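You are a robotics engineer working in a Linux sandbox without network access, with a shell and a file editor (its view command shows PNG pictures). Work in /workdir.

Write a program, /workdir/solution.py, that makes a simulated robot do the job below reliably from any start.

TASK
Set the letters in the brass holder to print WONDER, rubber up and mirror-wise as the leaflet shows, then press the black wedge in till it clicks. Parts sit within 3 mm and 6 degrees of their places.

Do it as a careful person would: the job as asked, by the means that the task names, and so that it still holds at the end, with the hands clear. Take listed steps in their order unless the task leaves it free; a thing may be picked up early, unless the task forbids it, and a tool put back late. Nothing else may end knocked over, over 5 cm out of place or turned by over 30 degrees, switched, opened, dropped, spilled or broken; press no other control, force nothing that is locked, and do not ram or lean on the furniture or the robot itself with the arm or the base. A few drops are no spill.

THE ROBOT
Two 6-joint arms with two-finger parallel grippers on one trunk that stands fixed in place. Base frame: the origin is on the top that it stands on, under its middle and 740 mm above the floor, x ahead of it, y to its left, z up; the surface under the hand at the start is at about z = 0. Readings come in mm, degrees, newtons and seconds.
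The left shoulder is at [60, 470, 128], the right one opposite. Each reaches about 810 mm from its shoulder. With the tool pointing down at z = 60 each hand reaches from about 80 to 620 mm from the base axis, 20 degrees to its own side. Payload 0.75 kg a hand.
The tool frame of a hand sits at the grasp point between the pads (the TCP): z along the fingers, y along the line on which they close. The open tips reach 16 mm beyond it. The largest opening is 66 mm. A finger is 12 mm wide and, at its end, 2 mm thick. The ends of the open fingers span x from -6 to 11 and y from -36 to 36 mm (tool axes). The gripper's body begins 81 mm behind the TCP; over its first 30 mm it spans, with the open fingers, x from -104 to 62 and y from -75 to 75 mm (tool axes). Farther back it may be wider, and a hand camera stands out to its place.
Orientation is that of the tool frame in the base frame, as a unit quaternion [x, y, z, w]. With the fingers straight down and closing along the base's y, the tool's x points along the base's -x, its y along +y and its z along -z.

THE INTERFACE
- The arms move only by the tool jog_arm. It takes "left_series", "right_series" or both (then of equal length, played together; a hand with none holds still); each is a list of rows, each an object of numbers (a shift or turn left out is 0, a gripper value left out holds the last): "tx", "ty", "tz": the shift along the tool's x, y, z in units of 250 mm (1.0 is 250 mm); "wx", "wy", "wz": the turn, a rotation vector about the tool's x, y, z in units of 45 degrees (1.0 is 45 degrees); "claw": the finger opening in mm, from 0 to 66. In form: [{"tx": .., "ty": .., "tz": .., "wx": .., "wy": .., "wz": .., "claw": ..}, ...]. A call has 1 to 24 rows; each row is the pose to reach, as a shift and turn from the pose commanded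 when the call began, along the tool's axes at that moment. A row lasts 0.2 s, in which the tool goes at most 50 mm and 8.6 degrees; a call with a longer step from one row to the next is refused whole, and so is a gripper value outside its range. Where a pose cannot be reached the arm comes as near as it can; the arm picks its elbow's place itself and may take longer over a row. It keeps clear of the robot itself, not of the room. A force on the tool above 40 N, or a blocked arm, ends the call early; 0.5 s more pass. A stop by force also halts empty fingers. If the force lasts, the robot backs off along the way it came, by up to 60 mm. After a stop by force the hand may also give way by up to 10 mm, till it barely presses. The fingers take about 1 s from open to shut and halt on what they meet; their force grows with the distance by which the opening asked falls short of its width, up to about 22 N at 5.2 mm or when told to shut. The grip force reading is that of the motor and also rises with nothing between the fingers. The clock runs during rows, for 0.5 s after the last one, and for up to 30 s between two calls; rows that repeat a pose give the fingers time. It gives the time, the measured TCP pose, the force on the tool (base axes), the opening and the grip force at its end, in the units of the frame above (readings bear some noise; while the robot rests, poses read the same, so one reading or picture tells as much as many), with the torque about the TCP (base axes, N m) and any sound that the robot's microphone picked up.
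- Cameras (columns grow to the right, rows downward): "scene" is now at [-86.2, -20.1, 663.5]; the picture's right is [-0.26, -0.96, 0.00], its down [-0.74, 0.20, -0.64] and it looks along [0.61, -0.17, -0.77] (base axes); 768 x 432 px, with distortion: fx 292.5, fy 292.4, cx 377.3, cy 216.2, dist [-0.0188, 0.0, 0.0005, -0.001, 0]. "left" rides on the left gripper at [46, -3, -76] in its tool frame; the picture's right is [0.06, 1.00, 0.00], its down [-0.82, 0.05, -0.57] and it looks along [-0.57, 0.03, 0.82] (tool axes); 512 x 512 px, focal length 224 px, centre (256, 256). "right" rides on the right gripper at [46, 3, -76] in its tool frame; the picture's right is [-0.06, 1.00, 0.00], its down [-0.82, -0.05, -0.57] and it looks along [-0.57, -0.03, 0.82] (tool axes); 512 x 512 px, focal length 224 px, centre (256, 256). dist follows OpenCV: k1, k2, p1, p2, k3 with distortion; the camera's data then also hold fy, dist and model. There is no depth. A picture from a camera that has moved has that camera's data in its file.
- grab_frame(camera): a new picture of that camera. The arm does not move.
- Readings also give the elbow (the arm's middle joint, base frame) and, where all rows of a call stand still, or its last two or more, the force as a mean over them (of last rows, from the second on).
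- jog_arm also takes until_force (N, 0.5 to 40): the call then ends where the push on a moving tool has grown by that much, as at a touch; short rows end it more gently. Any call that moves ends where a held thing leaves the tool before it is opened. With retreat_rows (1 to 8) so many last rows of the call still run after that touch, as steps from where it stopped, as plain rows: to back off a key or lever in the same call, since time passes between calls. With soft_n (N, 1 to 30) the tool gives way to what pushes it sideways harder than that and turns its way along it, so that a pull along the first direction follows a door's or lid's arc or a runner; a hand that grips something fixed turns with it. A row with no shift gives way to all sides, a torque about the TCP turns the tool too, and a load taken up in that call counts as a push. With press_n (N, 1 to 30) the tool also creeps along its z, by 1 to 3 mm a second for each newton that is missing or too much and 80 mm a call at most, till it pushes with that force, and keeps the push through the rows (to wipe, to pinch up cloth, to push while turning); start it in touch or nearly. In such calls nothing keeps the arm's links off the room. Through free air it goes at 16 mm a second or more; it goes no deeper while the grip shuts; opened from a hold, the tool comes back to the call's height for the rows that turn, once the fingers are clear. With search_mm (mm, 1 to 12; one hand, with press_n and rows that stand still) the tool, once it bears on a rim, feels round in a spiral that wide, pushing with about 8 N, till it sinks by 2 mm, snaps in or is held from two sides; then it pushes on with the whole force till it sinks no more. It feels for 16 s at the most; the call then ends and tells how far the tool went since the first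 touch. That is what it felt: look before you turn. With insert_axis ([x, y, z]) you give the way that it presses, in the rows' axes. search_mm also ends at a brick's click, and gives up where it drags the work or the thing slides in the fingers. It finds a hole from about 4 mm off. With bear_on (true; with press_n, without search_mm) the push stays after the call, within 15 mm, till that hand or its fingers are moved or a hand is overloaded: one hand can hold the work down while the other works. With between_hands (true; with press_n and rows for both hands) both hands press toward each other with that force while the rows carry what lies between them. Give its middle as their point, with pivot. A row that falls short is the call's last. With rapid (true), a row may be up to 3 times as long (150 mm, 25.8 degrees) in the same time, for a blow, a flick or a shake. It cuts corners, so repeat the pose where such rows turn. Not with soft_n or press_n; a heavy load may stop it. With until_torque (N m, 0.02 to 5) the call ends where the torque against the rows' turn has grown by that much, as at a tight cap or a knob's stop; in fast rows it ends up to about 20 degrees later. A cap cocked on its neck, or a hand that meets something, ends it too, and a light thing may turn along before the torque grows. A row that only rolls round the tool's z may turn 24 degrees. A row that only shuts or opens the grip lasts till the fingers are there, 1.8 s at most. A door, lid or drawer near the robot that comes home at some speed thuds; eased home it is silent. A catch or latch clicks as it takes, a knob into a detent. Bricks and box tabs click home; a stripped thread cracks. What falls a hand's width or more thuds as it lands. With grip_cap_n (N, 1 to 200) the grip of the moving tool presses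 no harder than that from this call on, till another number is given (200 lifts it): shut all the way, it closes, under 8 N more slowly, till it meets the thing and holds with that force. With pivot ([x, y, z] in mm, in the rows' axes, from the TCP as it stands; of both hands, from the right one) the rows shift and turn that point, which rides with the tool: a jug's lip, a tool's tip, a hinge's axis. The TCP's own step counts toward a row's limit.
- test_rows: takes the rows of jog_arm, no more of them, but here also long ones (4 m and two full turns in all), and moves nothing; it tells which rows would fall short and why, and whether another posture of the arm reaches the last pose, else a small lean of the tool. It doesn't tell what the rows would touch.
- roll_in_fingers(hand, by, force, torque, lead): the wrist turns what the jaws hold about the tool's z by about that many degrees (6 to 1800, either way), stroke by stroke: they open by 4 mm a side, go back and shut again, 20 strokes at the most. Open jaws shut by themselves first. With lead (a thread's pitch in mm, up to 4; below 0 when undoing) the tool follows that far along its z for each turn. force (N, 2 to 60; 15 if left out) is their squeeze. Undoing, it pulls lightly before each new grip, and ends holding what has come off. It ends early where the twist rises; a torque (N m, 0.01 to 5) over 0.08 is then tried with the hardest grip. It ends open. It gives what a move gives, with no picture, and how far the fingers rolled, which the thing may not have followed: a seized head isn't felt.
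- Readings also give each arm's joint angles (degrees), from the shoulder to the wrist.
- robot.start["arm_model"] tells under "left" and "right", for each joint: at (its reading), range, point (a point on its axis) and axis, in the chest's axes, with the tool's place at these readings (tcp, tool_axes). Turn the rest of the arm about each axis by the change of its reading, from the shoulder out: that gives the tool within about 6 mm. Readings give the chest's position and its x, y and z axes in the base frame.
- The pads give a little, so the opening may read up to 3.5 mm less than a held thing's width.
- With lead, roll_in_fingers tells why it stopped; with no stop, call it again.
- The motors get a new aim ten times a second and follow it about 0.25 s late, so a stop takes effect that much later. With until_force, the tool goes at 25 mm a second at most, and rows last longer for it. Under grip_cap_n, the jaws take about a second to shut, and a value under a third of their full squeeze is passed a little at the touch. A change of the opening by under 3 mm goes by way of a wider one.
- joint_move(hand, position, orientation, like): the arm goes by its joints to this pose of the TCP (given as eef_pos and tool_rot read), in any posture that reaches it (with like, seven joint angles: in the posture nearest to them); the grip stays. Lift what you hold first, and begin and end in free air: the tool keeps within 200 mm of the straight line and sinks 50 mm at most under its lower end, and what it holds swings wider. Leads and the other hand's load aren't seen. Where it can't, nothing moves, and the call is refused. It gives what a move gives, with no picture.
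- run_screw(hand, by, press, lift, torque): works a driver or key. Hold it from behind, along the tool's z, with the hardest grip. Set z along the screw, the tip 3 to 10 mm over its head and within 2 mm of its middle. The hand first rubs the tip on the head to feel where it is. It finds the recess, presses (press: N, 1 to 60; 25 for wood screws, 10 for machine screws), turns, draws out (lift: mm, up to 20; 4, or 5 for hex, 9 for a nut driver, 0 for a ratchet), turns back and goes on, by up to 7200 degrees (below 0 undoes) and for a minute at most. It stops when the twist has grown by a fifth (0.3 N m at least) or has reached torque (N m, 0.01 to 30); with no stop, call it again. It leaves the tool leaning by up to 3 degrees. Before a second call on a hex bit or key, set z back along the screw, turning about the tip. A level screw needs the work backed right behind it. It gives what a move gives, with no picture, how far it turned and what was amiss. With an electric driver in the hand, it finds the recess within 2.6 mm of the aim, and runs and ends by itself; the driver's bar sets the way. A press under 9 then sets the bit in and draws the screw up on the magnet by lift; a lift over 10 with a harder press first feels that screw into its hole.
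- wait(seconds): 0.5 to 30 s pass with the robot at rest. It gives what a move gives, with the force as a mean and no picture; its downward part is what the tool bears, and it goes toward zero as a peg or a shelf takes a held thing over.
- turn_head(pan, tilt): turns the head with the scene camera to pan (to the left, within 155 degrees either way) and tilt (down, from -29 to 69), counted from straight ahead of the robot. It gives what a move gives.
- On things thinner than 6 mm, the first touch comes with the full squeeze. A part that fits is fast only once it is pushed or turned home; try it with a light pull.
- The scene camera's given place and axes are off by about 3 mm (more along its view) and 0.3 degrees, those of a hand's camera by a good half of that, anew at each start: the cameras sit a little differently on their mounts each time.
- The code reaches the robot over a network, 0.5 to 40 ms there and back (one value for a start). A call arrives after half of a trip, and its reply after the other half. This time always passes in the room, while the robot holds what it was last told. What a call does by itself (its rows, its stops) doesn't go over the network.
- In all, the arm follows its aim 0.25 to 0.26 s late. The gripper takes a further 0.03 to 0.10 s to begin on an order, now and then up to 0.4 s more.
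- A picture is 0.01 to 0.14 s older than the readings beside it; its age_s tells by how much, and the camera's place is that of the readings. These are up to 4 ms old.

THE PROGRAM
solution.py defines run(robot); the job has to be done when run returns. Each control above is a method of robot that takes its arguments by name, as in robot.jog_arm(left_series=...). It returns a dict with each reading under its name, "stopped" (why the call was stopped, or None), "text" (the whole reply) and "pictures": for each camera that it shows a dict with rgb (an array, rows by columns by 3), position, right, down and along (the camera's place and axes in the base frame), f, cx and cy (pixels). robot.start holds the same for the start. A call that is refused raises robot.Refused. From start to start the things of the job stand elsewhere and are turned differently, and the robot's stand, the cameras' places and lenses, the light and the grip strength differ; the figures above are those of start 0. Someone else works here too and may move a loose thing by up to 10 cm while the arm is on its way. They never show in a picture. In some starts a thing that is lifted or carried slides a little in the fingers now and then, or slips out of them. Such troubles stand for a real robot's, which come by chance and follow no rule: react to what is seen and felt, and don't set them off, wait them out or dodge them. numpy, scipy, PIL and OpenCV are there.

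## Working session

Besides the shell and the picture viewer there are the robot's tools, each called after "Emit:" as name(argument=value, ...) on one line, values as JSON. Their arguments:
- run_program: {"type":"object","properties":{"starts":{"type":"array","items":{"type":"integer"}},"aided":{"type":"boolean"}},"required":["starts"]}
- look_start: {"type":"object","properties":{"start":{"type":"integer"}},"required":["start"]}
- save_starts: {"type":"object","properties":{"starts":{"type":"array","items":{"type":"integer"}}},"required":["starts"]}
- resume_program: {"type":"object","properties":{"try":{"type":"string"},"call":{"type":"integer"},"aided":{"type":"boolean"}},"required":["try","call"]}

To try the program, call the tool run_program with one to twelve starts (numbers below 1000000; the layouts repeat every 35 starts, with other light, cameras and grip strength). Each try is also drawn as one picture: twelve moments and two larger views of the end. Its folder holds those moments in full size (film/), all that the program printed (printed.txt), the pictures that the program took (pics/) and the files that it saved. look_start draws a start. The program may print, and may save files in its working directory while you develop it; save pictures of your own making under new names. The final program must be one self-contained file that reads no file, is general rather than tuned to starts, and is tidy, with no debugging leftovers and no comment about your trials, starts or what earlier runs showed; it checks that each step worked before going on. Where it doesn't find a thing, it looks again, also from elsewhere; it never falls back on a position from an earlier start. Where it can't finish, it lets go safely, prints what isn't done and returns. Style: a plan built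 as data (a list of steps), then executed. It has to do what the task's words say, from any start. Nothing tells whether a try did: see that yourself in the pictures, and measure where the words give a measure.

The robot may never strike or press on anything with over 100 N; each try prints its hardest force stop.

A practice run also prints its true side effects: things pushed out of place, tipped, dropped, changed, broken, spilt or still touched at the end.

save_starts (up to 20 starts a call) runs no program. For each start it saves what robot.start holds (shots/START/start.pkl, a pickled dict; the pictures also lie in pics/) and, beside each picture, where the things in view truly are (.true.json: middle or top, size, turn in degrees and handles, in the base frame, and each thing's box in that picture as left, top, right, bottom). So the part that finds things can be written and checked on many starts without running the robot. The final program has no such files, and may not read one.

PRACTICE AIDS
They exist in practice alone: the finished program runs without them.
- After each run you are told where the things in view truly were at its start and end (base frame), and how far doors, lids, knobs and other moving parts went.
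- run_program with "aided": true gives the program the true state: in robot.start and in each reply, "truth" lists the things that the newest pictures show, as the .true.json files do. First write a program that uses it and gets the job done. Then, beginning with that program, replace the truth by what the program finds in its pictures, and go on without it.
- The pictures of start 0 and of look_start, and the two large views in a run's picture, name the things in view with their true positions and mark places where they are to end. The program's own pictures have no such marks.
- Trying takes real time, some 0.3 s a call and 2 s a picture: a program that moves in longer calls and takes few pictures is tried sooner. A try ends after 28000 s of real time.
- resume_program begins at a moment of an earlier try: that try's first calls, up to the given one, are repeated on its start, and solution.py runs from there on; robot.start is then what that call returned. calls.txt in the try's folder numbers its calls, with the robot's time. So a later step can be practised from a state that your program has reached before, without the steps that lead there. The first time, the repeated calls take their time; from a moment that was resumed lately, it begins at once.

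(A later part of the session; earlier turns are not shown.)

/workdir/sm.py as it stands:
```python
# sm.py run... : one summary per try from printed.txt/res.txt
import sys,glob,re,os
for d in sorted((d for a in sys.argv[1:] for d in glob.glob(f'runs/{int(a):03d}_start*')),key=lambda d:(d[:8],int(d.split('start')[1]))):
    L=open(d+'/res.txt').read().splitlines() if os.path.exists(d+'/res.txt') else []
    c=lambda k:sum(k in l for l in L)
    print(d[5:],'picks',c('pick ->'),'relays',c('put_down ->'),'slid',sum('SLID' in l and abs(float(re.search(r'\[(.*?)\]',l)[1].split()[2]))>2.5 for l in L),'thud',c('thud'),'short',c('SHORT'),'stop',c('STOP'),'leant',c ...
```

Emit:
run_program(starts=[48,79,51,53,83,52,54,55,56,57,58,59], aided=true)

```text
start 48: the program ran to its end; ended at 1617 s after 1089 calls; force stops 0; side effects: none; picture: runs/027_start48/film.png
truly, at the start (base frame, mm): brass letter holder middle [336.0, 12.0, 12.0], turned 79.0 degrees; letter r stamp middle [412.0, -32.0, 16.0], turned 178.0 degrees; letter e stamp middle [470.0, -127.0, 16.0], turned 92.0 degrees; letter d stamp middle [439.0, -233.0, 16.0], turned -145.0 degrees; letter n stamp middle [306.0, -136.0, 16.0], turned -100.0 degrees; letter o stamp middle [418.0, -297.0, 16.0], turned 26.0 degrees; letter w stamp middle [212.0, -207.0, 16.0], turned -47.0 degrees; locking wedge middle [216.0, 0.0, 14.0], turned -100.0 degrees; letter a stamp middle [268.0, -20.0, 16.0], turned -90.0 degrees; brass finial middle [413.0, 220.0, 15.0], turned -90.0 degrees; brass finial middle [413.0, 270.0, 15.0], turned -90.0 degrees; shrine column middle [423.0, 335.0, 69.0], turned -90.0 degrees; shrine roof middle [298.0, 320.0, 22.0], turned -90.0 degrees; letter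 s stamp middle [338.0, -410.0, 16.0], turned -90.0 degrees; shrine column middle [423.0, 395.0, 69.0], turned -90.0 degrees; column stand middle [423.0, 365.0, 10.0], turned -90.0 degrees
truly, at the end (base frame, mm): brass letter holder middle [336.0, 8.0, 12.0], turned 78.0 degrees; letter r stamp middle [323.0, -49.0, 27.0], turned 78.0 degrees; letter e stamp middle [327.0, -34.0, 27.0], turned 78.0 degrees; letter d stamp middle [330.0, -18.0, 27.0], turned 78.0 degrees; letter n stamp middle [334.0, 0.0, 27.0], turned -102.0 degrees; letter o stamp middle [338.0, 20.0, 27.0], turned 78.0 degrees; letter w stamp middle [343.0, 44.0, 27.0], turned 78.0 degrees; locking wedge middle [348.0, 65.0, 25.0], turned -102.0 degrees; shrine column middle [423.0, 395.0, 69.0], turned -90.0 degrees; shrine column middle [423.0, 335.0, 69.0], turned -90.0 degrees; letter s stamp middle [338.0, -410.0, 16.0], turned -90.0 degrees; shrine plinth middle [318.0, 545.0, 10.0], turned -90.0 degrees; column stand middle [423.0, 365.0, 10.0], turned -90.0 degrees; leaflet middle [627.0, 545.0, 133.0], turned -90.0 degrees; shrine roof middle [298.0, 320.0, 22.0], turned -90.0 degrees; brass finial middle [413.0, 270.0, 15.0], turned -90.0 degrees
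Trying to set the R: the R does not go down into the channel.
Trying to set the W: stopped in row 13 (right hand): the held thing left the tool; the commanded pose is now the measured one.
Trying to press the wedge in till it clicks: stopped in row 8 (left hand): the held thing left the tool; the commanded pose is now the measured one.
Trying to press the wedge in till it clicks: stopped in row 1 (left hand): the held thing left the tool; the commanded pose is now the measured one.
Trying to press the wedge in till it clicks: the wedge is nowhere to be seen.
Trying to press the wedge in till it clicks: the wedge is nowhere to be seen.
Trying to press the wedge in till it clicks: the wedge is nowhere to be seen.
Trying to press the wedge in till it clicks: the wedge is nowhere to be seen.
Trying to press the wedge in till it clicks: the wedge is nowhere to be seen.
Trying to press the wedge in till it clicks: the wedge is nowhere to be seen.
Trying to press the wedge in till it clicks: the wedge is nowhere to be seen.
Trying to press the wedge in till it clicks: the wedge is nowhere to be seen.
Not done: press the wedge in till it clicks; take the hands away.
calls 1089 clock 1616.8 cpu 61

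start 79: the program ran to its end; ended at 1005 s after 911 calls; force stops 0; side effects: none; picture: runs/027_start79/film.png
truly, at the start (base frame, mm): brass letter holder middle [180.0, -325.0, 12.0], turned 47.0 degrees; letter r stamp middle [274.0, -261.0, 16.0], turned -104.0 degrees; letter e stamp middle [316.0, -311.0, 16.0], turned -169.0 degrees; letter d stamp middle [344.0, -91.0, 16.0], turned 21.0 degrees; letter n stamp middle [265.0, -177.0, 16.0], turned 107.0 degrees; letter o stamp middle [432.0, -224.0, 16.0], turned 146.0 degrees; letter w stamp middle [398.0, -100.0, 16.0], turned 53.0 degrees; locking wedge middle [299.0, -512.0, 14.0], turned 108.0 degrees; letter a stamp middle [268.0, -70.0, 16.0], turned -90.0 degrees; letter s stamp middle [338.0, -460.0, 16.0], turned -90.0 degrees; brass finial middle [413.0, 170.0, 15.0], turned -90.0 degrees; brass finial middle [413.0, 220.0, 15.0], turned -90.0 degrees; shrine roof middle [298.0, 270.0, 22.0], turned -90.0 degrees; shrine column middle [423.0, 285.0, 69.0], turned -90.0 degrees; leaflet middle [594.0, -238.0, 133.0], turned -94.0 degrees; column stand middle [423.0, 315.0, 10.0], turned -90.0 degrees
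truly, at the end (base frame, mm): brass letter holder middle [180.0, -325.0, 12.0], turned 47.0 degrees; letter r stamp middle [144.0, -363.0, 27.0], turned 47.0 degrees; letter e stamp middle [155.0, -352.0, 27.0], turned 47.0 degrees; letter d stamp middle [166.0, -340.0, 27.0], turned 47.0 degrees; letter n stamp middle [189.0, -322.0, 30.0], turned -120.0 degrees; letter o stamp middle [432.0, -224.0, 16.0], turned 146.0 degrees; letter w stamp middle [398.0, -100.0, 16.0], turned 53.0 degrees; locking wedge middle [299.0, -512.0, 14.0], turned 108.0 degrees; shrine column middle [423.0, 345.0, 69.0], turned -90.0 degrees; letter s stamp middle [338.0, -460.0, 16.0], turned -90.0 degrees; shrine plinth middle [318.0, 495.0, 10.0], turned -90.0 degrees; shrine column middle [423.0, 285.0, 69.0], turned -90.0 degrees; leaflet middle [627.0, 495.0, 133.0], turned -90.0 degrees; column stand middle [423.0, 315.0, 10.0], turned -90.0 degrees; shrine roof middle [298.0, 270.0, 22.0], turned -90.0 degrees; brass finial middle [413.0, 220.0, 15.0], turned -90.0 degrees
Trying to set the N: the N is not where it was.
Trying to set the N: the N is no longer there.
Trying to set the N: the N has left the fingers.
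Trying to set the N: stopped in row 1 (right hand): the held thing left the tool; the commanded pose is now the measured one.
Trying to set the N: the N is nowhere to be seen.
Trying to set the N: the N is nowhere to be seen.
Trying to set the N: the N is nowhere to be seen.
Trying to set the N: the N is nowhere to be seen.
Trying to set the N: the N is nowhere to be seen.
Trying to set the N: the N is nowhere to be seen.
Not done: set the N; set the O; set the W; press the wedge in till it clicks; take the hands away.
calls 911 clock 1004.9 cpu 69

start 51: the program ran to its end; ended at 376 s after 393 calls; force stops 0; side effects: none; picture: runs/027_start51/film.png
truly, at the start (base frame, mm): brass letter holder middle [242.0, -265.0, 12.0], turned 0.0 degrees; letter r stamp middle [248.0, -124.0, 16.0], turned -14.0 degrees; letter e stamp middle [401.0, -6.0, 16.0], turned 67.0 degrees; letter d stamp middle [195.0, -371.0, 16.0], turned 116.0 degrees; letter n stamp middle [81.0, -348.0, 16.0], turned -13.0 degrees; letter o stamp middle [407.0, -252.0, 16.0], turned 118.0 degrees; letter w stamp middle [284.0, -63.0, 16.0], turned 4.0 degrees; locking wedge middle [419.0, -56.0, 14.0], turned -174.0 degrees; letter a stamp middle [218.0, -20.0, 16.0], turned -90.0 degrees; letter s stamp middle [288.0, -410.0, 16.0], turned -90.0 degrees; brass finial middle [363.0, 220.0, 15.0], turned -90.0 degrees; brass finial middle [363.0, 270.0, 15.0], turned -90.0 degrees; plum paint tub middle [628.0, -495.0, 23.0], turned -105.0 degrees; leaflet middle [571.0, -184.0, 133.0], turned -90.0 degrees; shrine column middle [373.0, 335.0, 69.0], turned -90.0 degrees; shrine roof middle [248.0, 320.0, 22.0], turned -90.0 degrees
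truly, at the end (base frame, mm): brass letter holder middle [242.0, -265.0, 12.0], turned 0.0 degrees; letter r stamp middle [183.0, -265.0, 27.0], turned 0.0 degrees; letter e stamp middle [199.0, -265.0, 27.0], turned 0.0 degrees; letter d stamp middle [216.0, -265.0, 27.0], turned 0.0 degrees; letter n stamp middle [234.0, -265.0, 27.0], turned -180.0 degrees; letter o stamp middle [255.0, -265.0, 27.0], turned 0.0 degrees; letter w stamp middle [279.0, -265.0, 27.0], turned 0.0 degrees; locking wedge middle [301.0, -265.0, 25.0], turned 1.0 degrees; shrine column middle [373.0, 395.0, 69.0], turned -90.0 degrees; shrine column middle [373.0, 335.0, 69.0], turned -90.0 degrees; leaflet middle [577.0, 545.0, 133.0], turned -90.0 degrees; column stand middle [373.0, 365.0, 10.0], turned -90.0 degrees; letter s stamp middle [288.0, -410.0, 16.0], turned -90.0 degrees; shrine plinth middle [268.0, 545.0, 10.0], turned -90.0 degrees; brass finial middle [363.0, 270.0, 15.0], turned -90.0 degrees; shrine roof middle [248.0, 320.0, 22.0], turned -90.0 degrees
Trying to set the D: the D is not where it was.
Trying to set the N: the N has left the fingers.
Trying to set the N: stopped in row 2 (right hand): the held thing left the tool; the commanded pose is now the measured one.
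WONDER is set and the wedge has clicked.
calls 393 clock 375.8 cpu 15

start 53: the program ran to its end; ended at 373 s after 676 calls; force stops 0; side effects: none; picture: runs/027_start53/film.png
truly, at the start (base frame, mm): brass letter holder middle [229.0, -312.0, 12.0], turned 49.0 degrees; letter r stamp middle [344.0, -374.0, 16.0], turned 166.0 degrees; letter e stamp middle [383.0, -166.0, 16.0], turned -100.0 degrees; letter d stamp middle [248.0, -208.0, 16.0], turned -144.0 degrees; letter n stamp middle [321.0, -109.0, 16.0], turned -84.0 degrees; letter o stamp middle [341.0, -330.0, 16.0], turned 37.0 degrees; letter w stamp middle [382.0, -78.0, 16.0], turned 163.0 degrees; locking wedge middle [179.0, -419.0, 14.0], turned -35.0 degrees; shrine column middle [423.0, 345.0, 69.0], turned -90.0 degrees; letter s stamp middle [338.0, -460.0, 16.0], turned -90.0 degrees; shrine plinth middle [318.0, 495.0, 10.0], turned -90.0 degrees; shrine column middle [423.0, 285.0, 69.0], turned -90.0 degrees; column stand middle [423.0, 315.0, 10.0], turned -90.0 degrees; leaflet middle [627.0, 495.0, 133.0], turned -90.0 degrees; shrine roof middle [298.0, 270.0, 22.0], turned -90.0 degrees; leaflet middle [613.0, -275.0, 133.0], turned -94.0 degrees
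truly, at the end (base frame, mm): brass letter holder middle [224.0, -318.0, 12.0], turned 49.0 degrees; letter r stamp middle [186.0, -362.0, 27.0], turned 49.0 degrees; letter e stamp middle [196.0, -350.0, 27.0], turned 49.0 degrees; letter d stamp middle [207.0, -338.0, 27.0], turned 50.0 degrees; letter n stamp middle [219.0, -324.0, 27.0], turned 50.0 degrees; letter o stamp middle [233.0, -308.0, 27.0], turned -130.0 degrees; letter w stamp middle [248.0, -290.0, 27.0], turned 50.0 degrees; locking wedge middle [263.0, -273.0, 25.0], turned -131.0 degrees; shrine column middle [423.0, 345.0, 69.0], turned -90.0 degrees; shrine plinth middle [318.0, 495.0, 10.0], turned -90.0 degrees; letter s stamp middle [338.0, -460.0, 16.0], turned -90.0 degrees; shrine column middle [423.0, 285.0, 69.0], turned -90.0 degrees; column stand middle [423.0, 315.0, 10.0], turned -90.0 degrees; leaflet middle [627.0, 495.0, 133.0], turned -90.0 degrees; shrine roof middle [298.0, 270.0, 22.0], turned -90.0 degrees; brass finial middle [413.0, 220.0, 15.0], turned -90.0 degrees
Trying to set the O: the O is not where it was.
WONDER is set and the wedge has clicked.
calls 676 clock 373.1 cpu 19

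start 83: the program ran to its end; ended at 338 s after 222 calls; force stops 0; side effects: none; picture: runs/027_start83/film.png
truly, at the start (base frame, mm): brass letter holder middle [336.0, 12.0, 12.0], turned 79.0 degrees; letter r stamp middle [412.0, -32.0, 16.0], turned 178.0 degrees; letter e stamp middle [470.0, -127.0, 16.0], turned 92.0 degrees; letter d stamp middle [439.0, -233.0, 16.0], turned -145.0 degrees; letter n stamp middle [306.0, -136.0, 16.0], turned -100.0 degrees; letter o stamp middle [418.0, -296.0, 16.0], turned 26.0 degrees; letter w stamp middle [212.0, -206.0, 16.0], turned -47.0 degrees; locking wedge middle [216.0, 1.0, 14.0], turned -100.0 degrees; letter a stamp middle [268.0, -20.0, 16.0], turned -90.0 degrees; brass finial middle [413.0, 220.0, 15.0], turned -90.0 degrees; letter s stamp middle [338.0, -410.0, 16.0], turned -90.0 degrees; brass finial middle [413.0, 270.0, 15.0], turned -90.0 degrees; shrine column middle [423.0, 335.0, 69.0], turned -90.0 degrees; leaflet middle [617.0, -236.0, 133.0], turned -91.0 degrees; shrine roof middle [298.0, 320.0, 22.0], turned -90.0 degrees; shrine column middle [423.0, 395.0, 69.0], turned -90.0 degrees
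truly, at the end (base frame, mm): brass letter holder middle [335.0, 9.0, 12.0], turned 79.0 degrees; letter r stamp middle [324.0, -48.0, 27.0], turned 79.0 degrees; letter e stamp middle [327.0, -33.0, 27.0], turned 79.0 degrees; letter d stamp middle [330.0, -16.0, 27.0], turned 79.0 degrees; letter n stamp middle [334.0, 2.0, 27.0], turned -102.0 degrees; letter o stamp middle [338.0, 22.0, 27.0], turned 78.0 degrees; letter w stamp middle [343.0, 46.0, 27.0], turned 77.0 degrees; locking wedge middle [347.0, 68.0, 25.0], turned -101.0 degrees; shrine column middle [423.0, 395.0, 69.0], turned -90.0 degrees; shrine column middle [423.0, 335.0, 69.0], turned -90.0 degrees; letter s stamp middle [338.0, -410.0, 16.0], turned -90.0 degrees; shrine plinth middle [318.0, 545.0, 10.0], turned -90.0 degrees; column stand middle [423.0, 365.0, 10.0], turned -90.0 degrees; leaflet middle [626.0, 545.0, 133.0], turned -90.0 degrees; shrine roof middle [298.0, 320.0, 22.0], turned -90.0 degrees; brass finial middle [413.0, 270.0, 15.0], turned -90.0 degrees
WONDER is set and the wedge has clicked.
calls 222 clock 338.4 cpu 12

start 52: the program ran to its end; ended at 318 s after 225 calls; force stops 0; side effects: none; picture: runs/027_start52/film.png
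truly, at the start (base frame, mm): brass letter holder middle [281.0, -120.0, 12.0], turned 1.0 degrees; letter r stamp middle [169.0, -328.0, 16.0], turned 180.0 degrees; letter e stamp middle [473.0, -170.0, 16.0], turned 161.0 degrees; letter d stamp middle [395.0, -153.0, 16.0], turned -70.0 degrees; letter n stamp middle [416.0, -304.0, 16.0], turned -128.0 degrees; letter o stamp middle [203.0, -178.0, 16.0], turned -167.0 degrees; letter w stamp middle [221.0, -47.0, 16.0], turned 13.0 degrees; locking wedge middle [378.0, 23.0, 14.0], turned 143.0 degrees; shrine column middle [423.0, 395.0, 69.0], turned -90.0 degrees; shrine column middle [423.0, 335.0, 69.0], turned -90.0 degrees; letter s stamp middle [338.0, -410.0, 16.0], turned -90.0 degrees; shrine plinth middle [318.0, 545.0, 10.0], turned -90.0 degrees; column stand middle [423.0, 365.0, 10.0], turned -90.0 degrees; leaflet middle [626.0, 545.0, 133.0], turned -90.0 degrees; shrine roof middle [298.0, 320.0, 22.0], turned -90.0 degrees; brass finial middle [413.0, 270.0, 15.0], turned -90.0 degrees
truly, at the end (base frame, mm): brass letter holder middle [281.0, -120.0, 12.0], turned 1.0 degrees; letter r stamp middle [222.0, -121.0, 27.0], turned 1.0 degrees; letter e stamp middle [238.0, -121.0, 27.0], turned 1.0 degrees; letter d stamp middle [255.0, -120.0, 27.0], turned 1.0 degrees; letter n stamp middle [273.0, -120.0, 27.0], turned -179.0 degrees; letter o stamp middle [294.0, -120.0, 27.0], turned -179.0 degrees; letter w stamp middle [318.0, -120.0, 27.0], turned 1.0 degrees; locking wedge middle [340.0, -120.0, 25.0], turned -180.0 degrees; shrine column middle [423.0, 395.0, 69.0], turned -90.0 degrees; letter s stamp middle [338.0, -410.0, 16.0], turned -90.0 degrees; shrine column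 middle [423.0, 335.0, 69.0], turned -90.0 degrees; shrine plinth middle [318.0, 545.0, 10.0], turned -90.0 degrees; column stand middle [423.0, 365.0, 10.0], turned -90.0 degrees; leaflet middle [626.0, 545.0, 133.0], turned -90.0 degrees; shrine roof middle [298.0, 320.0, 22.0], turned -90.0 degrees; brass finial middle [413.0, 270.0, 15.0], turned -90.0 degrees
WONDER is set and the wedge has clicked.
calls 225 clock 318.1 cpu 11

start 54: the program ran to its end; ended at 370 s after 249 calls; force stops 0; side effects: none; picture: runs/027_start54/film.png
truly, at the start (base frame, mm): brass letter holder middle [401.0, -328.0, 12.0], turned 80.0 degrees; letter r stamp middle [207.0, -259.0, 16.0], turned 3.0 degrees; letter e stamp middle [435.0, -61.0, 16.0], turned 31.0 degrees; letter d stamp middle [234.0, -107.0, 16.0], turned 15.0 degrees; letter n stamp middle [427.0, -120.0, 16.0], turned -52.0 degrees; letter o stamp middle [296.0, -125.0, 16.0], turned 111.0 degrees; letter w stamp middle [387.0, 21.0, 16.0], turned -164.0 degrees; locking wedge middle [396.0, -479.0, 14.0], turned -34.0 degrees; letter a stamp middle [268.0, -20.0, 16.0], turned -90.0 degrees; letter s stamp middle [338.0, -410.0, 16.0], turned -90.0 degrees; brass finial middle [413.0, 220.0, 15.0], turned -90.0 degrees; brass finial middle [413.0, 270.0, 15.0], turned -90.0 degrees; shrine roof middle [298.0, 320.0, 22.0], turned -90.0 degrees; leaflet middle [619.0, -212.0, 133.0], turned -90.0 degrees; shrine column middle [423.0, 335.0, 69.0], turned -90.0 degrees; column stand middle [423.0, 365.0, 10.0], turned -90.0 degrees
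truly, at the end (base frame, mm): brass letter holder middle [407.0, -329.0, 12.0], turned 82.0 degrees; letter r stamp middle [399.0, -387.0, 27.0], turned 82.0 degrees; letter e stamp middle [401.0, -371.0, 27.0], turned 82.0 degrees; letter d stamp middle [403.0, -355.0, 27.0], turned 82.0 degrees; letter n stamp middle [406.0, -336.0, 27.0], turned -98.0 degrees; letter o stamp middle [409.0, -316.0, 27.0], turned 82.0 degrees; letter w stamp middle [412.0, -292.0, 27.0], turned 82.0 degrees; locking wedge middle [415.0, -270.0, 25.0], turned -98.0 degrees; shrine column middle [423.0, 395.0, 69.0], turned -90.0 degrees; shrine column middle [423.0, 335.0, 69.0], turned -90.0 degrees; letter s stamp middle [338.0, -410.0, 16.0], turned -90.0 degrees; column stand middle [423.0, 365.0, 10.0], turned -90.0 degrees; shrine plinth middle [318.0, 545.0, 10.0], turned -90.0 degrees; leaflet middle [626.0, 545.0, 133.0], turned -90.0 degrees; shrine roof middle [298.0, 320.0, 22.0], turned -90.0 degrees; brass finial middle [413.0, 270.0, 15.0], turned -90.0 degrees
Trying to press the wedge in till it clicks: the wedge does not go down into the channel.
WONDER is set and the wedge has clicked.
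calls 249 clock 370.4 cpu 11

start 55: the program ran to its end; ended at 326 s after 208 calls; force stops 0; side effects: none; picture: runs/027_start55/film.png
truly, at the start (base frame, mm): brass letter holder middle [398.0, -228.0, 12.0], turned 116.0 degrees; letter r stamp middle [57.0, -279.0, 16.0], turned 70.0 degrees; letter e stamp middle [326.0, -16.0, 16.0], turned -86.0 degrees; letter d stamp middle [238.0, 128.0, 16.0], turned 89.0 degrees; letter n stamp middle [89.0, -169.0, 16.0], turned 145.0 degrees; letter o stamp middle [230.0, -136.0, 16.0], turned -1.0 degrees; letter w stamp middle [201.0, 86.0, 16.0], turned -76.0 degrees; locking wedge middle [241.0, 41.0, 14.0], turned -176.0 degrees; letter a stamp middle [218.0, -20.0, 16.0], turned -90.0 degrees; brass finial middle [363.0, 220.0, 15.0], turned -90.0 degrees; letter s stamp middle [288.0, -410.0, 16.0], turned -90.0 degrees; leaflet middle [580.0, -236.0, 133.0], turned -89.0 degrees; brass finial middle [363.0, 270.0, 15.0], turned -90.0 degrees; shrine column middle [373.0, 335.0, 69.0], turned -90.0 degrees; shrine roof middle [248.0, 320.0, 22.0], turned -90.0 degrees; moss paint tub middle [628.0, 105.0, 23.0], turned -90.0 degrees
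truly, at the end (base frame, mm): brass letter holder middle [402.0, -226.0, 12.0], turned 116.0 degrees; letter r stamp middle [428.0, -279.0, 27.0], turned 116.0 degrees; letter e stamp middle [421.0, -265.0, 27.0], turned 116.0 degrees; letter d stamp middle [414.0, -250.0, 27.0], turned 116.0 degrees; letter n stamp middle [405.0, -233.0, 27.0], turned 116.0 degrees; letter o stamp middle [396.0, -215.0, 27.0], turned 117.0 degrees; letter w stamp middle [385.0, -193.0, 27.0], turned 117.0 degrees; locking wedge middle [376.0, -173.0, 25.0], turned -63.0 degrees; shrine column middle [373.0, 395.0, 69.0], turned -90.0 degrees; shrine column middle [373.0, 335.0, 69.0], turned -90.0 degrees; leaflet middle [576.0, 545.0, 133.0], turned -90.0 degrees; column stand middle [373.0, 365.0, 10.0], turned -90.0 degrees; letter s stamp middle [288.0, -410.0, 16.0], turned -90.0 degrees; shrine plinth middle [268.0, 545.0, 10.0], turned -90.0 degrees; brass finial middle [363.0, 270.0, 15.0], turned -90.0 degrees; shrine roof middle [248.0, 320.0, 22.0], turned -90.0 degrees
WONDER is set and the wedge has clicked.
calls 208 clock 325.7 cpu 11

start 56: the program ran to its end; ended at 434 s after 257 calls; force stops 0; side effects: none; picture: runs/027_start56/film.png
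truly, at the start (base frame, mm): brass letter holder middle [462.0, -23.0, 12.0], turned 95.0 degrees; letter r stamp middle [264.0, -278.0, 16.0], turned -94.0 degrees; letter e stamp middle [490.0, -301.0, 16.0], turned -116.0 degrees; letter d stamp middle [398.0, 39.0, 16.0], turned -89.0 degrees; letter n stamp middle [152.0, -208.0, 16.0], turned -143.0 degrees; letter o stamp middle [345.0, -501.0, 16.0], turned -31.0 degrees; letter w stamp middle [438.0, -175.0, 16.0], turned -113.0 degrees; locking wedge middle [96.0, -47.0, 14.0], turned 91.0 degrees; letter a stamp middle [268.0, -20.0, 16.0], turned -90.0 degrees; letter s stamp middle [338.0, -410.0, 16.0], turned -90.0 degrees; brass finial middle [413.0, 220.0, 15.0], turned -90.0 degrees; brass finial middle [413.0, 270.0, 15.0], turned -90.0 degrees; leaflet middle [622.0, -185.0, 133.0], turned -89.0 degrees; shrine roof middle [298.0, 320.0, 22.0], turned -90.0 degrees; shrine column middle [423.0, 335.0, 69.0], turned -90.0 degrees; plum paint tub middle [678.0, -495.0, 23.0], turned -105.0 degrees
truly, at the end (base frame, mm): brass letter holder middle [459.0, -27.0, 12.0], turned 94.0 degrees; letter r stamp middle [463.0, -86.0, 27.0], turned 94.0 degrees; letter e stamp middle [462.0, -70.0, 27.0], turned 94.0 degrees; letter d stamp middle [460.0, -54.0, 27.0], turned 94.0 degrees; letter n stamp middle [459.0, -35.0, 27.0], turned 94.0 degrees; letter o stamp middle [458.0, -14.0, 27.0], turned 94.0 degrees; letter w stamp middle [456.0, 10.0, 27.0], turned 94.0 degrees; locking wedge middle [455.0, 32.0, 25.0], turned -86.0 degrees; shrine column middle [423.0, 395.0, 69.0], turned -90.0 degrees; shrine column middle [423.0, 335.0, 69.0], turned -90.0 degrees; letter s stamp middle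 [338.0, -410.0, 16.0], turned -90.0 degrees; column stand middle [423.0, 365.0, 10.0], turned -90.0 degrees; shrine plinth middle [318.0, 545.0, 10.0], turned -90.0 degrees; leaflet middle [627.0, 545.0, 133.0], turned -90.0 degrees; shrine roof middle [298.0, 320.0, 22.0], turned -90.0 degrees; brass finial middle [413.0, 270.0, 15.0], turned -90.0 degrees
WONDER is set and the wedge has clicked.
calls 257 clock 434.1 cpu 13

start 57: the program ran to its end; ended at 295 s after 203 calls; force stops 0; side effects: none; picture: runs/027_start57/film.png
truly, at the start (base frame, mm): brass letter holder middle [327.0, -219.0, 12.0], turned -131.0 degrees; letter r stamp middle [385.0, -371.0, 16.0], turned -71.0 degrees; letter e stamp middle [268.0, 22.0, 16.0], turned -124.0 degrees; letter d stamp middle [454.0, -76.0, 16.0], turned -147.0 degrees; letter n stamp middle [423.0, -245.0, 16.0], turned 122.0 degrees; letter o stamp middle [268.0, -567.0, 16.0], turned 58.0 degrees; letter w stamp middle [179.0, -139.0, 16.0], turned 156.0 degrees; locking wedge middle [450.0, -318.0, 14.0], turned 127.0 degrees; shrine column middle [423.0, 345.0, 69.0], turned -90.0 degrees; shrine plinth middle [318.0, 495.0, 10.0], turned -90.0 degrees; shrine column middle [423.0, 285.0, 69.0], turned -90.0 degrees; column stand middle [423.0, 315.0, 10.0], turned -90.0 degrees; leaflet middle [627.0, 495.0, 133.0], turned -90.0 degrees; shrine roof middle [298.0, 270.0, 22.0], turned -90.0 degrees; letter s stamp middle [338.0, -460.0, 16.0], turned -90.0 degrees; brass finial middle [413.0, 220.0, 15.0], turned -90.0 degrees
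truly, at the end (base frame, mm): brass letter holder middle [327.0, -219.0, 12.0], turned -131.0 degrees; letter r stamp middle [365.0, -175.0, 27.0], turned -131.0 degrees; letter e stamp middle [355.0, -186.0, 27.0], turned -131.0 degrees; letter d stamp middle [344.0, -198.0, 27.0], turned -131.0 degrees; letter n stamp middle [332.0, -213.0, 27.0], turned -131.0 degrees; letter o stamp middle [318.0, -228.0, 27.0], turned 49.0 degrees; letter w stamp middle [302.0, -246.0, 27.0], turned -131.0 degrees; locking wedge middle [288.0, -263.0, 25.0], turned -131.0 degrees; shrine column middle [423.0, 345.0, 69.0], turned -90.0 degrees; shrine plinth middle [318.0, 495.0, 10.0], turned -90.0 degrees; letter s stamp middle [338.0, -460.0, 16.0], turned -90.0 degrees; shrine column middle [423.0, 285.0, 69.0], turned -90.0 degrees; column stand middle [423.0, 315.0, 10.0], turned -90.0 degrees; leaflet middle [627.0, 495.0, 133.0], turned -90.0 degrees; shrine roof middle [298.0, 270.0, 22.0], turned -90.0 degrees; brass finial middle [413.0, 220.0, 15.0], turned -90.0 degrees
WONDER is set and the wedge has clicked.
calls 203 clock 295.3 cpu 13

start 58: the program ran to its end; ended at 476 s after 377 calls; force stops 0; side effects: none; picture: runs/027_start58/film.png
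truly, at the start (base frame, mm): brass letter holder middle [233.0, 89.0, 12.0], turned -44.0 degrees; letter r stamp middle [370.0, -195.0, 16.0], turned 79.0 degrees; letter e stamp middle [375.0, 14.0, 16.0], turned 122.0 degrees; letter d stamp middle [344.0, 99.0, 16.0], turned 33.0 degrees; letter n stamp middle [216.0, -463.0, 16.0], turned 67.0 degrees; letter o stamp middle [329.0, -327.0, 16.0], turned 143.0 degrees; letter w stamp middle [453.0, -64.0, 16.0], turned 71.0 degrees; locking wedge middle [328.0, -210.0, 14.0], turned 51.0 degrees; letter s stamp middle [338.0, -410.0, 16.0], turned -90.0 degrees; letter a stamp middle [268.0, -20.0, 16.0], turned -90.0 degrees; brass finial middle [413.0, 220.0, 15.0], turned -90.0 degrees; leaflet middle [616.0, -183.0, 133.0], turned -92.0 degrees; brass finial middle [413.0, 270.0, 15.0], turned -90.0 degrees; shrine column middle [423.0, 335.0, 69.0], turned -90.0 degrees; shrine roof middle [298.0, 320.0, 22.0], turned -90.0 degrees; shrine column middle [423.0, 395.0, 69.0], turned -90.0 degrees
truly, at the end (base frame, mm): brass letter holder middle [232.0, 92.0, 12.0], turned -43.0 degrees; letter r stamp middle [189.0, 132.0, 27.0], turned -43.0 degrees; letter e stamp middle [201.0, 121.0, 27.0], turned -43.0 degrees; letter d stamp middle [213.0, 110.0, 27.0], turned -43.0 degrees; letter n stamp middle [227.0, 97.0, 27.0], turned -43.0 degrees; letter o stamp middle [242.0, 83.0, 27.0], turned 137.0 degrees; letter w stamp middle [259.0, 66.0, 27.0], turned -44.0 degrees; locking wedge middle [276.0, 51.0, 25.0], turned -43.0 degrees; shrine column middle [423.0, 395.0, 69.0], turned -90.0 degrees; shrine column middle [423.0, 335.0, 69.0], turned -90.0 degrees; letter s stamp middle [338.0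, -410.0, 16.0], turned -90.0 degrees; shrine plinth middle [318.0, 545.0, 10.0], turned -90.0 degrees; column stand middle [423.0, 365.0, 10.0], turned -90.0 degrees; leaflet middle [627.0, 545.0, 133.0], turned -90.0 degrees; shrine roof middle [298.0, 320.0, 22.0], turned -90.0 degrees; brass finial middle [413.0, 270.0, 15.0], turned -90.0 degrees
WONDER is set and the wedge has clicked.
calls 377 clock 475.6 cpu 16

start 59: the program ran to its end; ended at 335 s after 227 calls; force stops 0; side effects: none; picture: runs/027_start59/film.png
truly, at the start (base frame, mm): brass letter holder middle [362.0, -172.0, 12.0], turned -90.0 degrees; letter r stamp middle [318.0, -301.0, 16.0], turned 162.0 degrees; letter e stamp middle [239.0, -119.0, 16.0], turned 40.0 degrees; letter d stamp middle [334.0, 10.0, 16.0], turned 80.0 degrees; letter n stamp middle [421.0, -294.0, 16.0], turned -26.0 degrees; letter o stamp middle [325.0, -356.0, 16.0], turned 13.0 degrees; letter w stamp middle [235.0, -185.0, 16.0], turned 108.0 degrees; locking wedge middle [307.0, -170.0, 14.0], turned -32.0 degrees; shrine column middle [373.0, 345.0, 69.0], turned -90.0 degrees; leaflet middle [577.0, 495.0, 133.0], turned -90.0 degrees; shrine column middle [373.0, 285.0, 69.0], turned -90.0 degrees; shrine plinth middle [268.0, 495.0, 10.0], turned -90.0 degrees; column stand middle [373.0, 315.0, 10.0], turned -90.0 degrees; brass finial middle [363.0, 220.0, 15.0], turned -90.0 degrees; shrine roof middle [248.0, 270.0, 22.0], turned -90.0 degrees; slotted panel stand middle [283.0, 720.0, 10.0], turned -90.0 degrees
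truly, at the end (base frame, mm): brass letter holder middle [362.0, -172.0, 12.0], turned -90.0 degrees; letter r stamp middle [362.0, -114.0, 27.0], turned -90.0 degrees; letter e stamp middle [362.0, -129.0, 27.0], turned -90.0 degrees; letter d stamp middle [362.0, -146.0, 27.0], turned -90.0 degrees; letter n stamp middle [362.0, -165.0, 27.0], turned 90.0 degrees; letter o stamp middle [362.0, -185.0, 27.0], turned -90.0 degrees; letter w stamp middle [362.0, -210.0, 27.0], turned -90.0 degrees; locking wedge middle [362.0, -232.0, 25.0], turned 90.0 degrees; shrine column middle [373.0, 345.0, 69.0], turned -90.0 degrees; leaflet middle [577.0, 495.0, 133.0], turned -90.0 degrees; shrine column middle [373.0, 285.0, 69.0], turned -90.0 degrees; shrine plinth middle [268.0, 495.0, 10.0], turned -90.0 degrees; letter s stamp middle [288.0, -460.0, 16.0], turned -90.0 degrees; column stand middle [373.0, 315.0, 10.0], turned -90.0 degrees; leaflet middle [573.0, -259.0, 133.0], turned -93.0 degrees; brass finial middle [363.0, 220.0, 15.0], turned -90.0 degrees
Trying to set the R: the R does not go down into the channel.
Trying to set the O: the O is not where it was.
WONDER is set and the wedge has clicked.
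calls 227 clock 335.4 cpu 12
```

```bash
cd /workdir; python3 sm.py 27; grep TIGHT runs/027*/res.txt | cut -c6-; grep -v "  fit" runs/027_start48/res.txt | sed -n '/pick wedge/,$p' | cut -c1-200 | head -40;  grep -v "  fit" runs/027_start48/res.txt | sed -n '/insert R/,/pick E/p' | cut -c1-200
```

```text
027_start48 picks 13 relays 2 slid 2 thud 0 short 0 stop 3 leant 0 maxF 21 left 3 calls 1088
027_start51 picks 9 relays 1 slid 0 thud 0 short 0 stop 1 leant 0 maxF 16 left 0 calls 392
027_start52 picks 7 relays 0 slid 2 thud 0 short 0 stop 0 leant 0 maxF 9 left 0 calls 224
027_start53 picks 11 relays 1 slid 1 thud 0 short 0 stop 0 leant 0 maxF 18 left 0 calls 675
027_start54 picks 8 relays 1 slid 0 thud 0 short 0 stop 0 leant 0 maxF 11 left 0 calls 248
027_start55 picks 7 relays 0 slid 0 thud 0 short 0 stop 0 leant 0 maxF 8 left 0 calls 207
027_start56 picks 8 relays 1 slid 0 thud 0 short 0 stop 0 leant 0 maxF 8 left 2 calls 255
027_start57 picks 7 relays 0 slid 0 thud 0 short 0 stop 0 leant 0 maxF 15 left 0 calls 202
027_start58 picks 10 relays 3 slid 1 thud 0 short 0 stop 0 leant 0 maxF 10 left 5 calls 375
027_start59 picks 7 relays 0 slid 0 thud 0 short 0 stop 0 leant 0 maxF 10 left 0 calls 226
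027_start79 picks 4 relays 0 slid 0 thud 0 short 0 stop 1 leant 0 maxF 12 left 0 calls 910
027_start83 picks 7 relays 0 slid 0 thud 0 short 0 stop 0 leant 0 maxF 10 left 1 calls 221
216   312  pick wedge
221   324   study -> wedge(219,8,83) S(338,-413,91) A(272,-8,-85) strangers [(323, 214)] off [-0.1 -0.5 -0.5  4.  -0.7  0.9]
221   324   sight_piece -> [219.2   8.    0.8] [-0.   0.  84.1] true [216.   0.   0.] [  -0.   -0. -100.]
223   327   sight_piece -> [220.4   7.2   1.9] [-0.  -0.  84.2] true [216.   0.   0.] [  -0.   -0. -100.]
228   333  pick -> wedge left w 20.8 direct 1 hold [ 6.7 -0.  32.2] pitch 12
228   333  insert wedge cost 0.5 slack 1 entry 1
229   335   STOP stopped in row 8 (left hand): the held thing left the tool; the commanded pose is now the measured one
229   335   !! insert stopped in row 8 (left hand): the held thing left the tool; the commanded pose is now the measured one
229   335  recover 
234   343  survey -> S(338,-413,91) A(272,-8,-85) strangers [(323, 214), (276, 52)] H [338.9  -1.   -2.1] [-0.  -0.  79.8]
234   343  pick wedge
236   348   study -> S(338,-413,91) A(271,-17,-85) wedge(285,74,78,L90) strangers [(323, 214), (324, 87)] off [-0.2 -0.6 -0.6  4.  -0.8  0.9]
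241   361   study -> S(338,-413,91) A(271,-17,-85) wedge(281,38,90,L90) strangers [(323, 214), (324, 87)] off [ 0.1 -0.7 -0.7  0.5 -1.3 -0.3]
241   361  pick -> None right w 34.9 direct 0 hold None
241   361  pick wedge
243   366   sight_holder -> [339.   -1.1  -2.1] [-0.  -0.  79.8] 
245   371   study -> S(338,-413,91) wedge(280,37,13,L90) A(275,-28,-88) strangers [(323, 214)] off [ 0.1 -0.7 -0.7  0.4 -1.4 -0.3]
245   371   sight_piece -> [280.5  37.3   5.1] [-48.5  80.2  48.5] true [281.  57.   0.] [ -0.  -0. -93.]
247   374   sight_piece -> [280.4  37.6   5.5] [-48.5  80.2  48.5] true [281.  57.   0.] [ -0.  -0. -93.]
254   383  pick -> wedge right w 20.8 direct 0 hold [-15.5  -0.   17.8] pitch -91
254   383  put_down wedge
256   385     SLID [ 1.7 -0.  -0. ] [ 0.2 -1.2  0.1] {}
258   389     push piece [-204.2   61.7    8.3] [ 13.6  89.4 -13.5] F [-0.5  0.7  0.3] w 20.8
259   390     push piece [-202.7   60.2    8.5] [ 13.7  89.1 -14.1] F [-1.9  0.8 -0.4] w 20.8
260   391     push piece [-202.    60.     7.1] [ 13.2  88.5 -13.8] F [ 1.5 -1.1  6.5] w 20.8
261   392     push piece [-201.8   60.1    6.8] [ 13.2  87.8 -13.8] F [-0.2 -0.4  7.7] w 20.8
264   397  put_down -> S(338,-413,91) A(275,-28,-88) wedge(253,-132,-124,L89) strangers [(323, 214)]
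264   397  pick wedge
269   410   study -> S(338,-413,91) A(275,-28,-88) wedge(264,-92,92,L90) strangers [(323, 214)] off [-0.2 -0.6 -0.6  4.  -0.8  0.9]
269   410  pick -> None left w 34.9 direct 0 hold None
269   410  pick wedge
274   423   study -> S(338,-413,91) wedge(261,-101,69,L90) A(264,-21,-87) strangers [(323, 214), (303, -24)] off [ 0.1 -0.7 -0.7  0.4 -1.4 -0.3]
274   423   sight_piece -> [ 261.2 -101.5    2.7] [ 88.1  54.8 -88.1] true [ 255. -110.    0.] [  -0.   -0. -119.]
276   425   sight_piece -> [259.5 -99.5   4.8] [ 88.  55. -88.] true [ 255. -110.    0.] [  -0.   -0. -119.]
280   431     SLID [-0.1 -0.6 -5.7] [-1.9 -2.4  0.5] {}
280   431  pick -> wedge right w 21.1 direct 0 hold [-10.3  -0.2  28.3] pitch -53
280   431  put_down wedge
285   444     push piece [-167.5   88.2    4.5] [-7.2 12.2 59.7] F [-0.6  0.4  5.8] w 21.1
286   445     push piece [-167.    88.3    4.3] [-7.7 11.8 59.3] F [-1.6 -0.4  8.8] w 20.8
289   449  put_down -> S(338,-413,91) A(264,-21,-87) wedge(230,-90,139) strangers [(323, 214), (303, -24)]
 23    32  insert R cost 0.0 slack 0 entry 7
 25    36   sight_holder -> piece [29.3 -2.2 52.5] [0.2 0.2 0.2] TRUE R dxyz [29.4 -1.6 53. ] yaw 0 tilt 1
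 28    40   sight_holder -> piece [ 7.1  3.3 30.4] [ 4.9 -0.2 -0.1] TRUE R dxyz [ 7.   3.2 30. ] yaw 0 tilt 5
 30    43     push piece [ 8.6  3.3 21.8] [ 4.9 -0.3 -0.3] F [-2.2  0.6  3.2] w 20.8
 31    44     push piece [ 8.6  3.3 21.6] [ 4.8 -0.5  0.2] F [ 1.2 -0.5  7.7] w 20.8
 32    46     push piece [ 9.4 -3.8 23.8] [ 4.1 -1.  -0. ] F [ 0.4 -0.5 -0.1] w 20.8
 33    47     push piece [ 8.6 -4.7 22.2] [ 0.  -0.4 -0.1] F [ 3.3 -2.3 -1.2] w 20.8
 34    49     push piece [ 8.9 -5.1 21.9] [-0.3 -1.  -0.3] F [0.2 0.1 8.9] w 20.8
 35    49   !! insert the R does not go down into the channel
 35    49  recover 
 36    51  insert R cost 0.0 slack 0 entry 7
 38    52   sight_holder -> piece [31.5  1.  63. ] [-0.1 -0.4  0.5] TRUE R dxyz [31.7  1.9 63. ] yaw 0 tilt 1
 42    56   sight_holder -> piece [ 7.4 -3.6 30.4] [-5.1 -0.2  0.2] TRUE R dxyz [ 8.  -1.7 29. ] yaw 0 tilt 5
 45    60     push piece [ 6.4 -2.3 19.9] [-5.2 -0.7 -0.4] F [ 2.5 -1.5  1. ] w 20.8
 46    62     push piece [ 6.2 -0.9 18.9] [-5.  -0.7 -0.2] F [ 1.2 -1.3 -0.7] w 20.8
 47    64     push piece [ 6.7  0.1 13. ] [-0.1  0.2 -0.2] F [-3.9  1.6 -0.3] w 20.8
 48    64     push piece [ 6.3  0.  10.9] [-0.1 -0.1 -0.2] F [ 2.6 -0.3  6.5] w 20.8
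 49    67     push piece [-1.8  0.6 12.8] [-0.2 -0.5  0.1] F [ 8.2 -2.1 -1.9] w 20.8
 54    75  sight_holder -> [339.2   3.1  -1.9] [ 0.  -0.  79.3] 
 54    75  check_row -> slack 0.0 TRUE R dxyz [ 0.4 -0.1 11. ] yaw 0 tilt 0
 54    75  pick E
```

```bash
cd /workdir && grep -v "  fit" runs/027_start79/res.txt | sed -n '/pick N/,$p' | cut -c1-230 | head -36; grep -v "  fit" runs/027_start54/res.txt | sed -n '/insert wedge/,$p' | cut -c1-200 | head -30;  grep -v "  fit" runs/027_start59/res.txt | sed -n '/insert R/,/pick E/p' | cut -c1-200
```

```text
261   142  pick N
271   145   study -> S(343,-457,91) A(264,-68,-87) N(263,-174,109) strangers [(433, -225), (398, -100), (300, -514)] off [0.  0.4 0.4 0.1 0.4 0. ]
271   145   sight_piece -> [ 263.9 -174.2   -2.3] [ -0.    0.  109.5] true [ 265. -177.    0.] [  0.   0. 107.]
273   147   !! pick the N is not where it was
273   147  recover 
274   149  pick N
276   151   study -> S(343,-457,91) A(264,-68,-87) strangers [(433, -225), (398, -100), (300, -514)] off [0.  0.4 0.4 0.  0.4 0. ]
278   153   study -> S(343,-457,91) A(264,-68,-87) O(430,-221,148) strangers [(398, -100), (300, -514)] off [0.  0.4 0.4 0.  0.4 0. ]
280   155   study -> S(343,-457,91) A(264,-68,-87) W(395,-97,55) O(435,-222,148) strangers [(300, -514)] off [-0.   0.4  0.4  0.   0.4  0. ]
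282   161   study -> S(343,-457,91) A(264,-68,-87) W(395,-97,55) O(435,-222,148) wedge(299,-511,110) strangers [] off [-0.   0.4  0.4  0.   0.4  0. ]
291   167   study -> S(343,-457,91) A(264,-68,-87) O(435,-222,148) wedge(299,-511,110) W(397,-97,55) strangers [] off [ 0.   0.4  0.4 -0.   0.4  0. ]
291   167   !! pick the N is no longer there
291   167  recover 
294   172  survey -> S(343,-457,91) A(264,-68,-87) O(435,-222,148) wedge(299,-511,110) W(397,-97,55) strangers [(208, -117)] H [ 178.2 -323.8   -1.8] [-0. -0. 49.]
294   172  pick N
296   176   study -> S(343,-457,91) O(435,-222,148) wedge(299,-511,110) W(397,-97,55) N(206,-113,107) A(265,-63,-88) strangers [] off [ 0.   0.4  0.4 -0.1  0.4  0. ]
306   181   study -> S(343,-457,91) O(435,-222,148) wedge(299,-511,110) W(397,-97,55) N(204,-112,107) A(264,-63,-87) strangers [] off [ 0.   0.4  0.4 -0.1  0.4  0. ]
306   181   sight_piece -> [ 205.  -112.9   -1.8] [ -0.    0.  107.5] true [ 207. -116.    0.] [  0.   0. 105.]
308   184   sight_piece -> [ 205.2 -113.3   -2.9] [ -0.    0.  107.3] true [ 207. -116.    0.] [  0.   0. 105.]
312   189  pick -> N right w 21.0 direct 1 hold [-3.1 -0.  31.5] pitch -0
314   189  insert N cost 0.0 slack 0 entry 15
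317   193   !! insert the N has left the fingers
317   193  recover 
318   194  STOP stopped in row 1 (right hand): the held thing left the tool; the commanded pose is now the measured one
318   194  recover 
322   199  survey -> S(343,-457,91) O(435,-222,148) wedge(299,-511,110) W(397,-97,55) A(264,-63,-87) strangers [] H [ 178.2 -323.8   -1.8] [-0. -0. 49.]
322   199  pick N
324   200   survey -> S(343,-457,91) O(435,-222,148) wedge(299,-511,110) W(397,-97,55) A(264,-63,-87) strangers [] H [ 178.2 -323.8   -1.8] [-0. -0. 49.]
326   201   survey -> S(343,-457,91) O(435,-222,148) wedge(299,-511,110) W(397,-97,55) A(264,-63,-87) strangers [] H [ 178.2 -323.8   -1.8] [-0. -0. 49.]
331   205   study -> S(343,-457,91) O(435,-222,148) wedge(299,-511,110) W(397,-97,55) A(264,-63,-87) strangers [] off [-0.   0.5  0.5 -0.1  0.4  0. ]
343   207   study -> S(343,-457,91) O(435,-222,148) wedge(298,-509,110) W(397,-97,55) A(264,-63,-87) strangers [] off [-0.   0.5  0.5 -0.1  0.4  0. ]
346   210   study -> O(435,-222,148) wedge(300,-513,110) W(397,-97,55) A(264,-63,-87) S(337,-458,93) strangers [] off [-0.   0.5  0.5 -0.1  0.4  0. ]
351   212   study -> O(435,-222,148) wedge(300,-513,110) W(397,-97,55) A(264,-63,-87) S(342,-452,92) strangers [] off [-0.   0.5  0.5 -0.1  0.4  0. ]
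356   215   study -> O(435,-222,148) wedge(300,-513,110) W(397,-97,55) A(264,-63,-87) S(342,-452,92) strangers [] off [-0.   0.5  0.5 -0.1  0.4  0. ]
358   217   study -> O(435,-222,148) wedge(300,-513,110) W(397,-97,55) A(264,-63,-87) S(342,-452,92) strangers [] off [-0.   0.5  0.5 -0.1  0.4  0. ]
361   222   study -> O(435,-222,148) wedge(300,-513,110) W(397,-97,55) A(264,-63,-87) S(334,-462,92) strangers [] off [-0.   0.5  0.5 -0.1  0.5  0. ]
198   304  insert wedge cost 4.1 slack 0 entry 0
200   308   sight_holder -> piece [38.8  0.5 64.8] [-0.3 -0.6  0.2] TRUE wedge dxyz [39.2  0.6 64. ] yaw 1 tilt 0
203   311   sight_holder -> piece [-0.8  4.5 30.8] [ 5.1 -0.2 -0. ] TRUE wedge dxyz [ 0.4  3.3 29. ] yaw 0 tilt 6
206   315     push piece [ 0.3  2.2 21.7] [ 4.5 -0.2  0.1] F [-2.6  3.1  2.6] w 20.8
207   316     push piece [ 2.3  2.  21.1] [ 4.2 -0.7  0.1] F [ 2.9 -3.1  8.4] w 20.8
208   318     push piece [ 2.4  1.4 21.2] [ 4.8 -0.3  0.1] F [-2.1  5.7  4.3] w 20.8
209   319     push piece [ 3.4 -0.2 22.6] [-0.3 -0.4  0.3] F [ 1.9 -0.8  3.4] w 20.8
210   321     push piece [ 4.  -0.5 22.4] [-1.3 -1.1  0.3] F [ 2.4  1.7 11.2] w 20.8
211   321   !! insert the wedge does not go down into the channel
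211   321  recover 
212   323  put_down wedge
216   329     push piece [157.5 150.8   3. ] [-0.4 -0.3  0.8] F [ 1.7 -0.6  0.2] w 20.8
217   330     push piece [156.7 150.7   0.3] [-0.5 -0.4  0.7] F [ 0.5 -1.1  6. ] w 20.8
218   331     push piece [157.3 150.5   0.3] [-0.4 -0.2  0.6] F [-4.   2.   5.4] w 20.8
221   335  put_down -> A(265,-14,-90) S(338,-406,88) wedge(290,-90,82) strangers []
221   335  pick wedge
223   337   study -> A(265,-14,-90) S(338,-406,88) wedge(291,-90,82) strangers [] off [ 0.2  0.4  0.4  1.3  0.3 -0.2]
223   337   sight_piece -> [291.4 -90.4  -2.1] [-0.  -0.  82.3] true [291. -94.   0.] [ -0.  -0. -97.]
225   339   sight_piece -> [291.1 -90.6  -1.2] [-0.  -0.  82.5] true [291. -94.   0.] [ -0.  -0. -97.]
230   345  pick -> wedge right w 20.8 direct 1 hold [ 5.9 -0.1 32.7] pitch 12
230   345  insert wedge cost 0.0 slack 0 entry 0
232   348   sight_holder -> piece [36.  -0.6 56.3] [ 0.5  0.1 -0.3] TRUE wedge dxyz [35.3 -0.9 54. ] yaw 0 tilt 1
235   351   sight_holder -> piece [-0.1 -1.8 29.1] [-4.4  0.8 -0. ] TRUE wedge dxyz [-1. -1. 27.] yaw 0 tilt 4
238   355     push piece [ 1.3 -4.1 23.3] [-5.3 -0.2 -0. ] F [1.6 0.4 8.4] w 20.8
239   356     push piece [ 0.1  1.6 23.4] [-4.7  0.5  0.1] F [ 0.7 -1.5 -1. ] w 20.8
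240   358     push piece [-0.4  1.9 20.3] [-0.2 -0.1 -0. ] F [-2.1  1.3 -1.4] w 20.8
241   359     push piece [ 0.6  1.  13.1] [ 0.1 -0.1  0.2] F [-0.3 -0.   1.6] w 20.8
242   360   HEARD snap [3.2, 2.3, 5.7] [-0.3, 0.2, -0.3]
242   360     push piece [ 1.8  0.7 12.2] [-0.2 -0.4  0.2] F [ 2.7 -2.8  5.7] w 20.8
248   368  sight_holder -> [ 407.  -327.2   -1.4] [-0.   0.  81.2] 
 18    22  insert R cost 0.0 slack 0 entry 7
 20    26   sight_holder -> piece [-51.    7.4  62.1] [0.4 0.6 0.4] TRUE R dxyz [-48.4   7.   63. ] yaw 0 tilt 1
 24    31   sight_holder -> piece [ 8.3  3.6 27.6] [ 4.4 -0.7 -0.3] TRUE R dxyz [10.6  2.  28. ] yaw 0 tilt 4
 29    38     push piece [ 7.2  3.1 21.6] [ 4.8 -0.  -0.1] F [-1.1  0.5  2.5] w 20.8
 30    38     push piece [ 6.9  3.2 21.5] [ 5.1  0.4 -0.4] F [ 0.9 -0.9  7.9] w 20.8
 31    40     push piece [ 7.4 -1.  21.5] [ 4.7 -0.1  0.4] F [-0.4  1.1 -0.8] w 20.8
 32    41     push piece [ 5.8 -2.3 21.2] [ 0.   0.4 -0.1] F [ 3.5 -3.7  6.3] w 20.8
 33    41   !! insert the R does not go down into the channel
 33    41  recover 
 34    44  insert R cost 0.0 slack 0 entry 7
 36    45   sight_holder -> piece [-52.5  -2.1  65.7] [0.2 0.7 0.3] TRUE R dxyz [-50.4  -2.   66. ] yaw 0 tilt 1
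 39    49   sight_holder -> piece [ 6.8 -3.6 31.3] [-5.  -0.1  0.3] TRUE R dxyz [ 6.6 -2.  31. ] yaw 0 tilt 6
 42    53     push piece [ 5.8 -2.9 21.5] [-4.7  0.3 -0. ] F [0.5 0.9 3.6] w 20.8
 43    54     push piece [ 5.8 -2.8 21.4] [-4.6  0.4 -0. ] F [-2.3  1.6  7.1] w 20.8
 44    55     push piece [ 7.5  1.2 21.1] [-5.   0.  -0.1] F [ 2.7 -3.1  0.6] w 20.8
 45    57     push piece [ 6.   0.7 17.4] [-0.4  0.1  0.1] F [-2.8  2.1 -0.9] w 20.8
 46    59     push piece [ 7.2  0.3 11.3] [ 0.1  0.3 -0.2] F [-0.8 -0.5  2.1] w 20.8
 47    62     push piece [-0.7  0.8 12.7] [-0.3 -0.5  0. ] F [ 5.3 -5.2  1.9] w 20.8
 52    69  sight_holder -> [ 365.2 -168.    -3.7] [ -0.    0.  -89.6] 
 52    69  check_row -> slack 0.0 TRUE R dxyz [ 0.6  0.  11. ] yaw 0 tilt 0
 52    69  pick E
```

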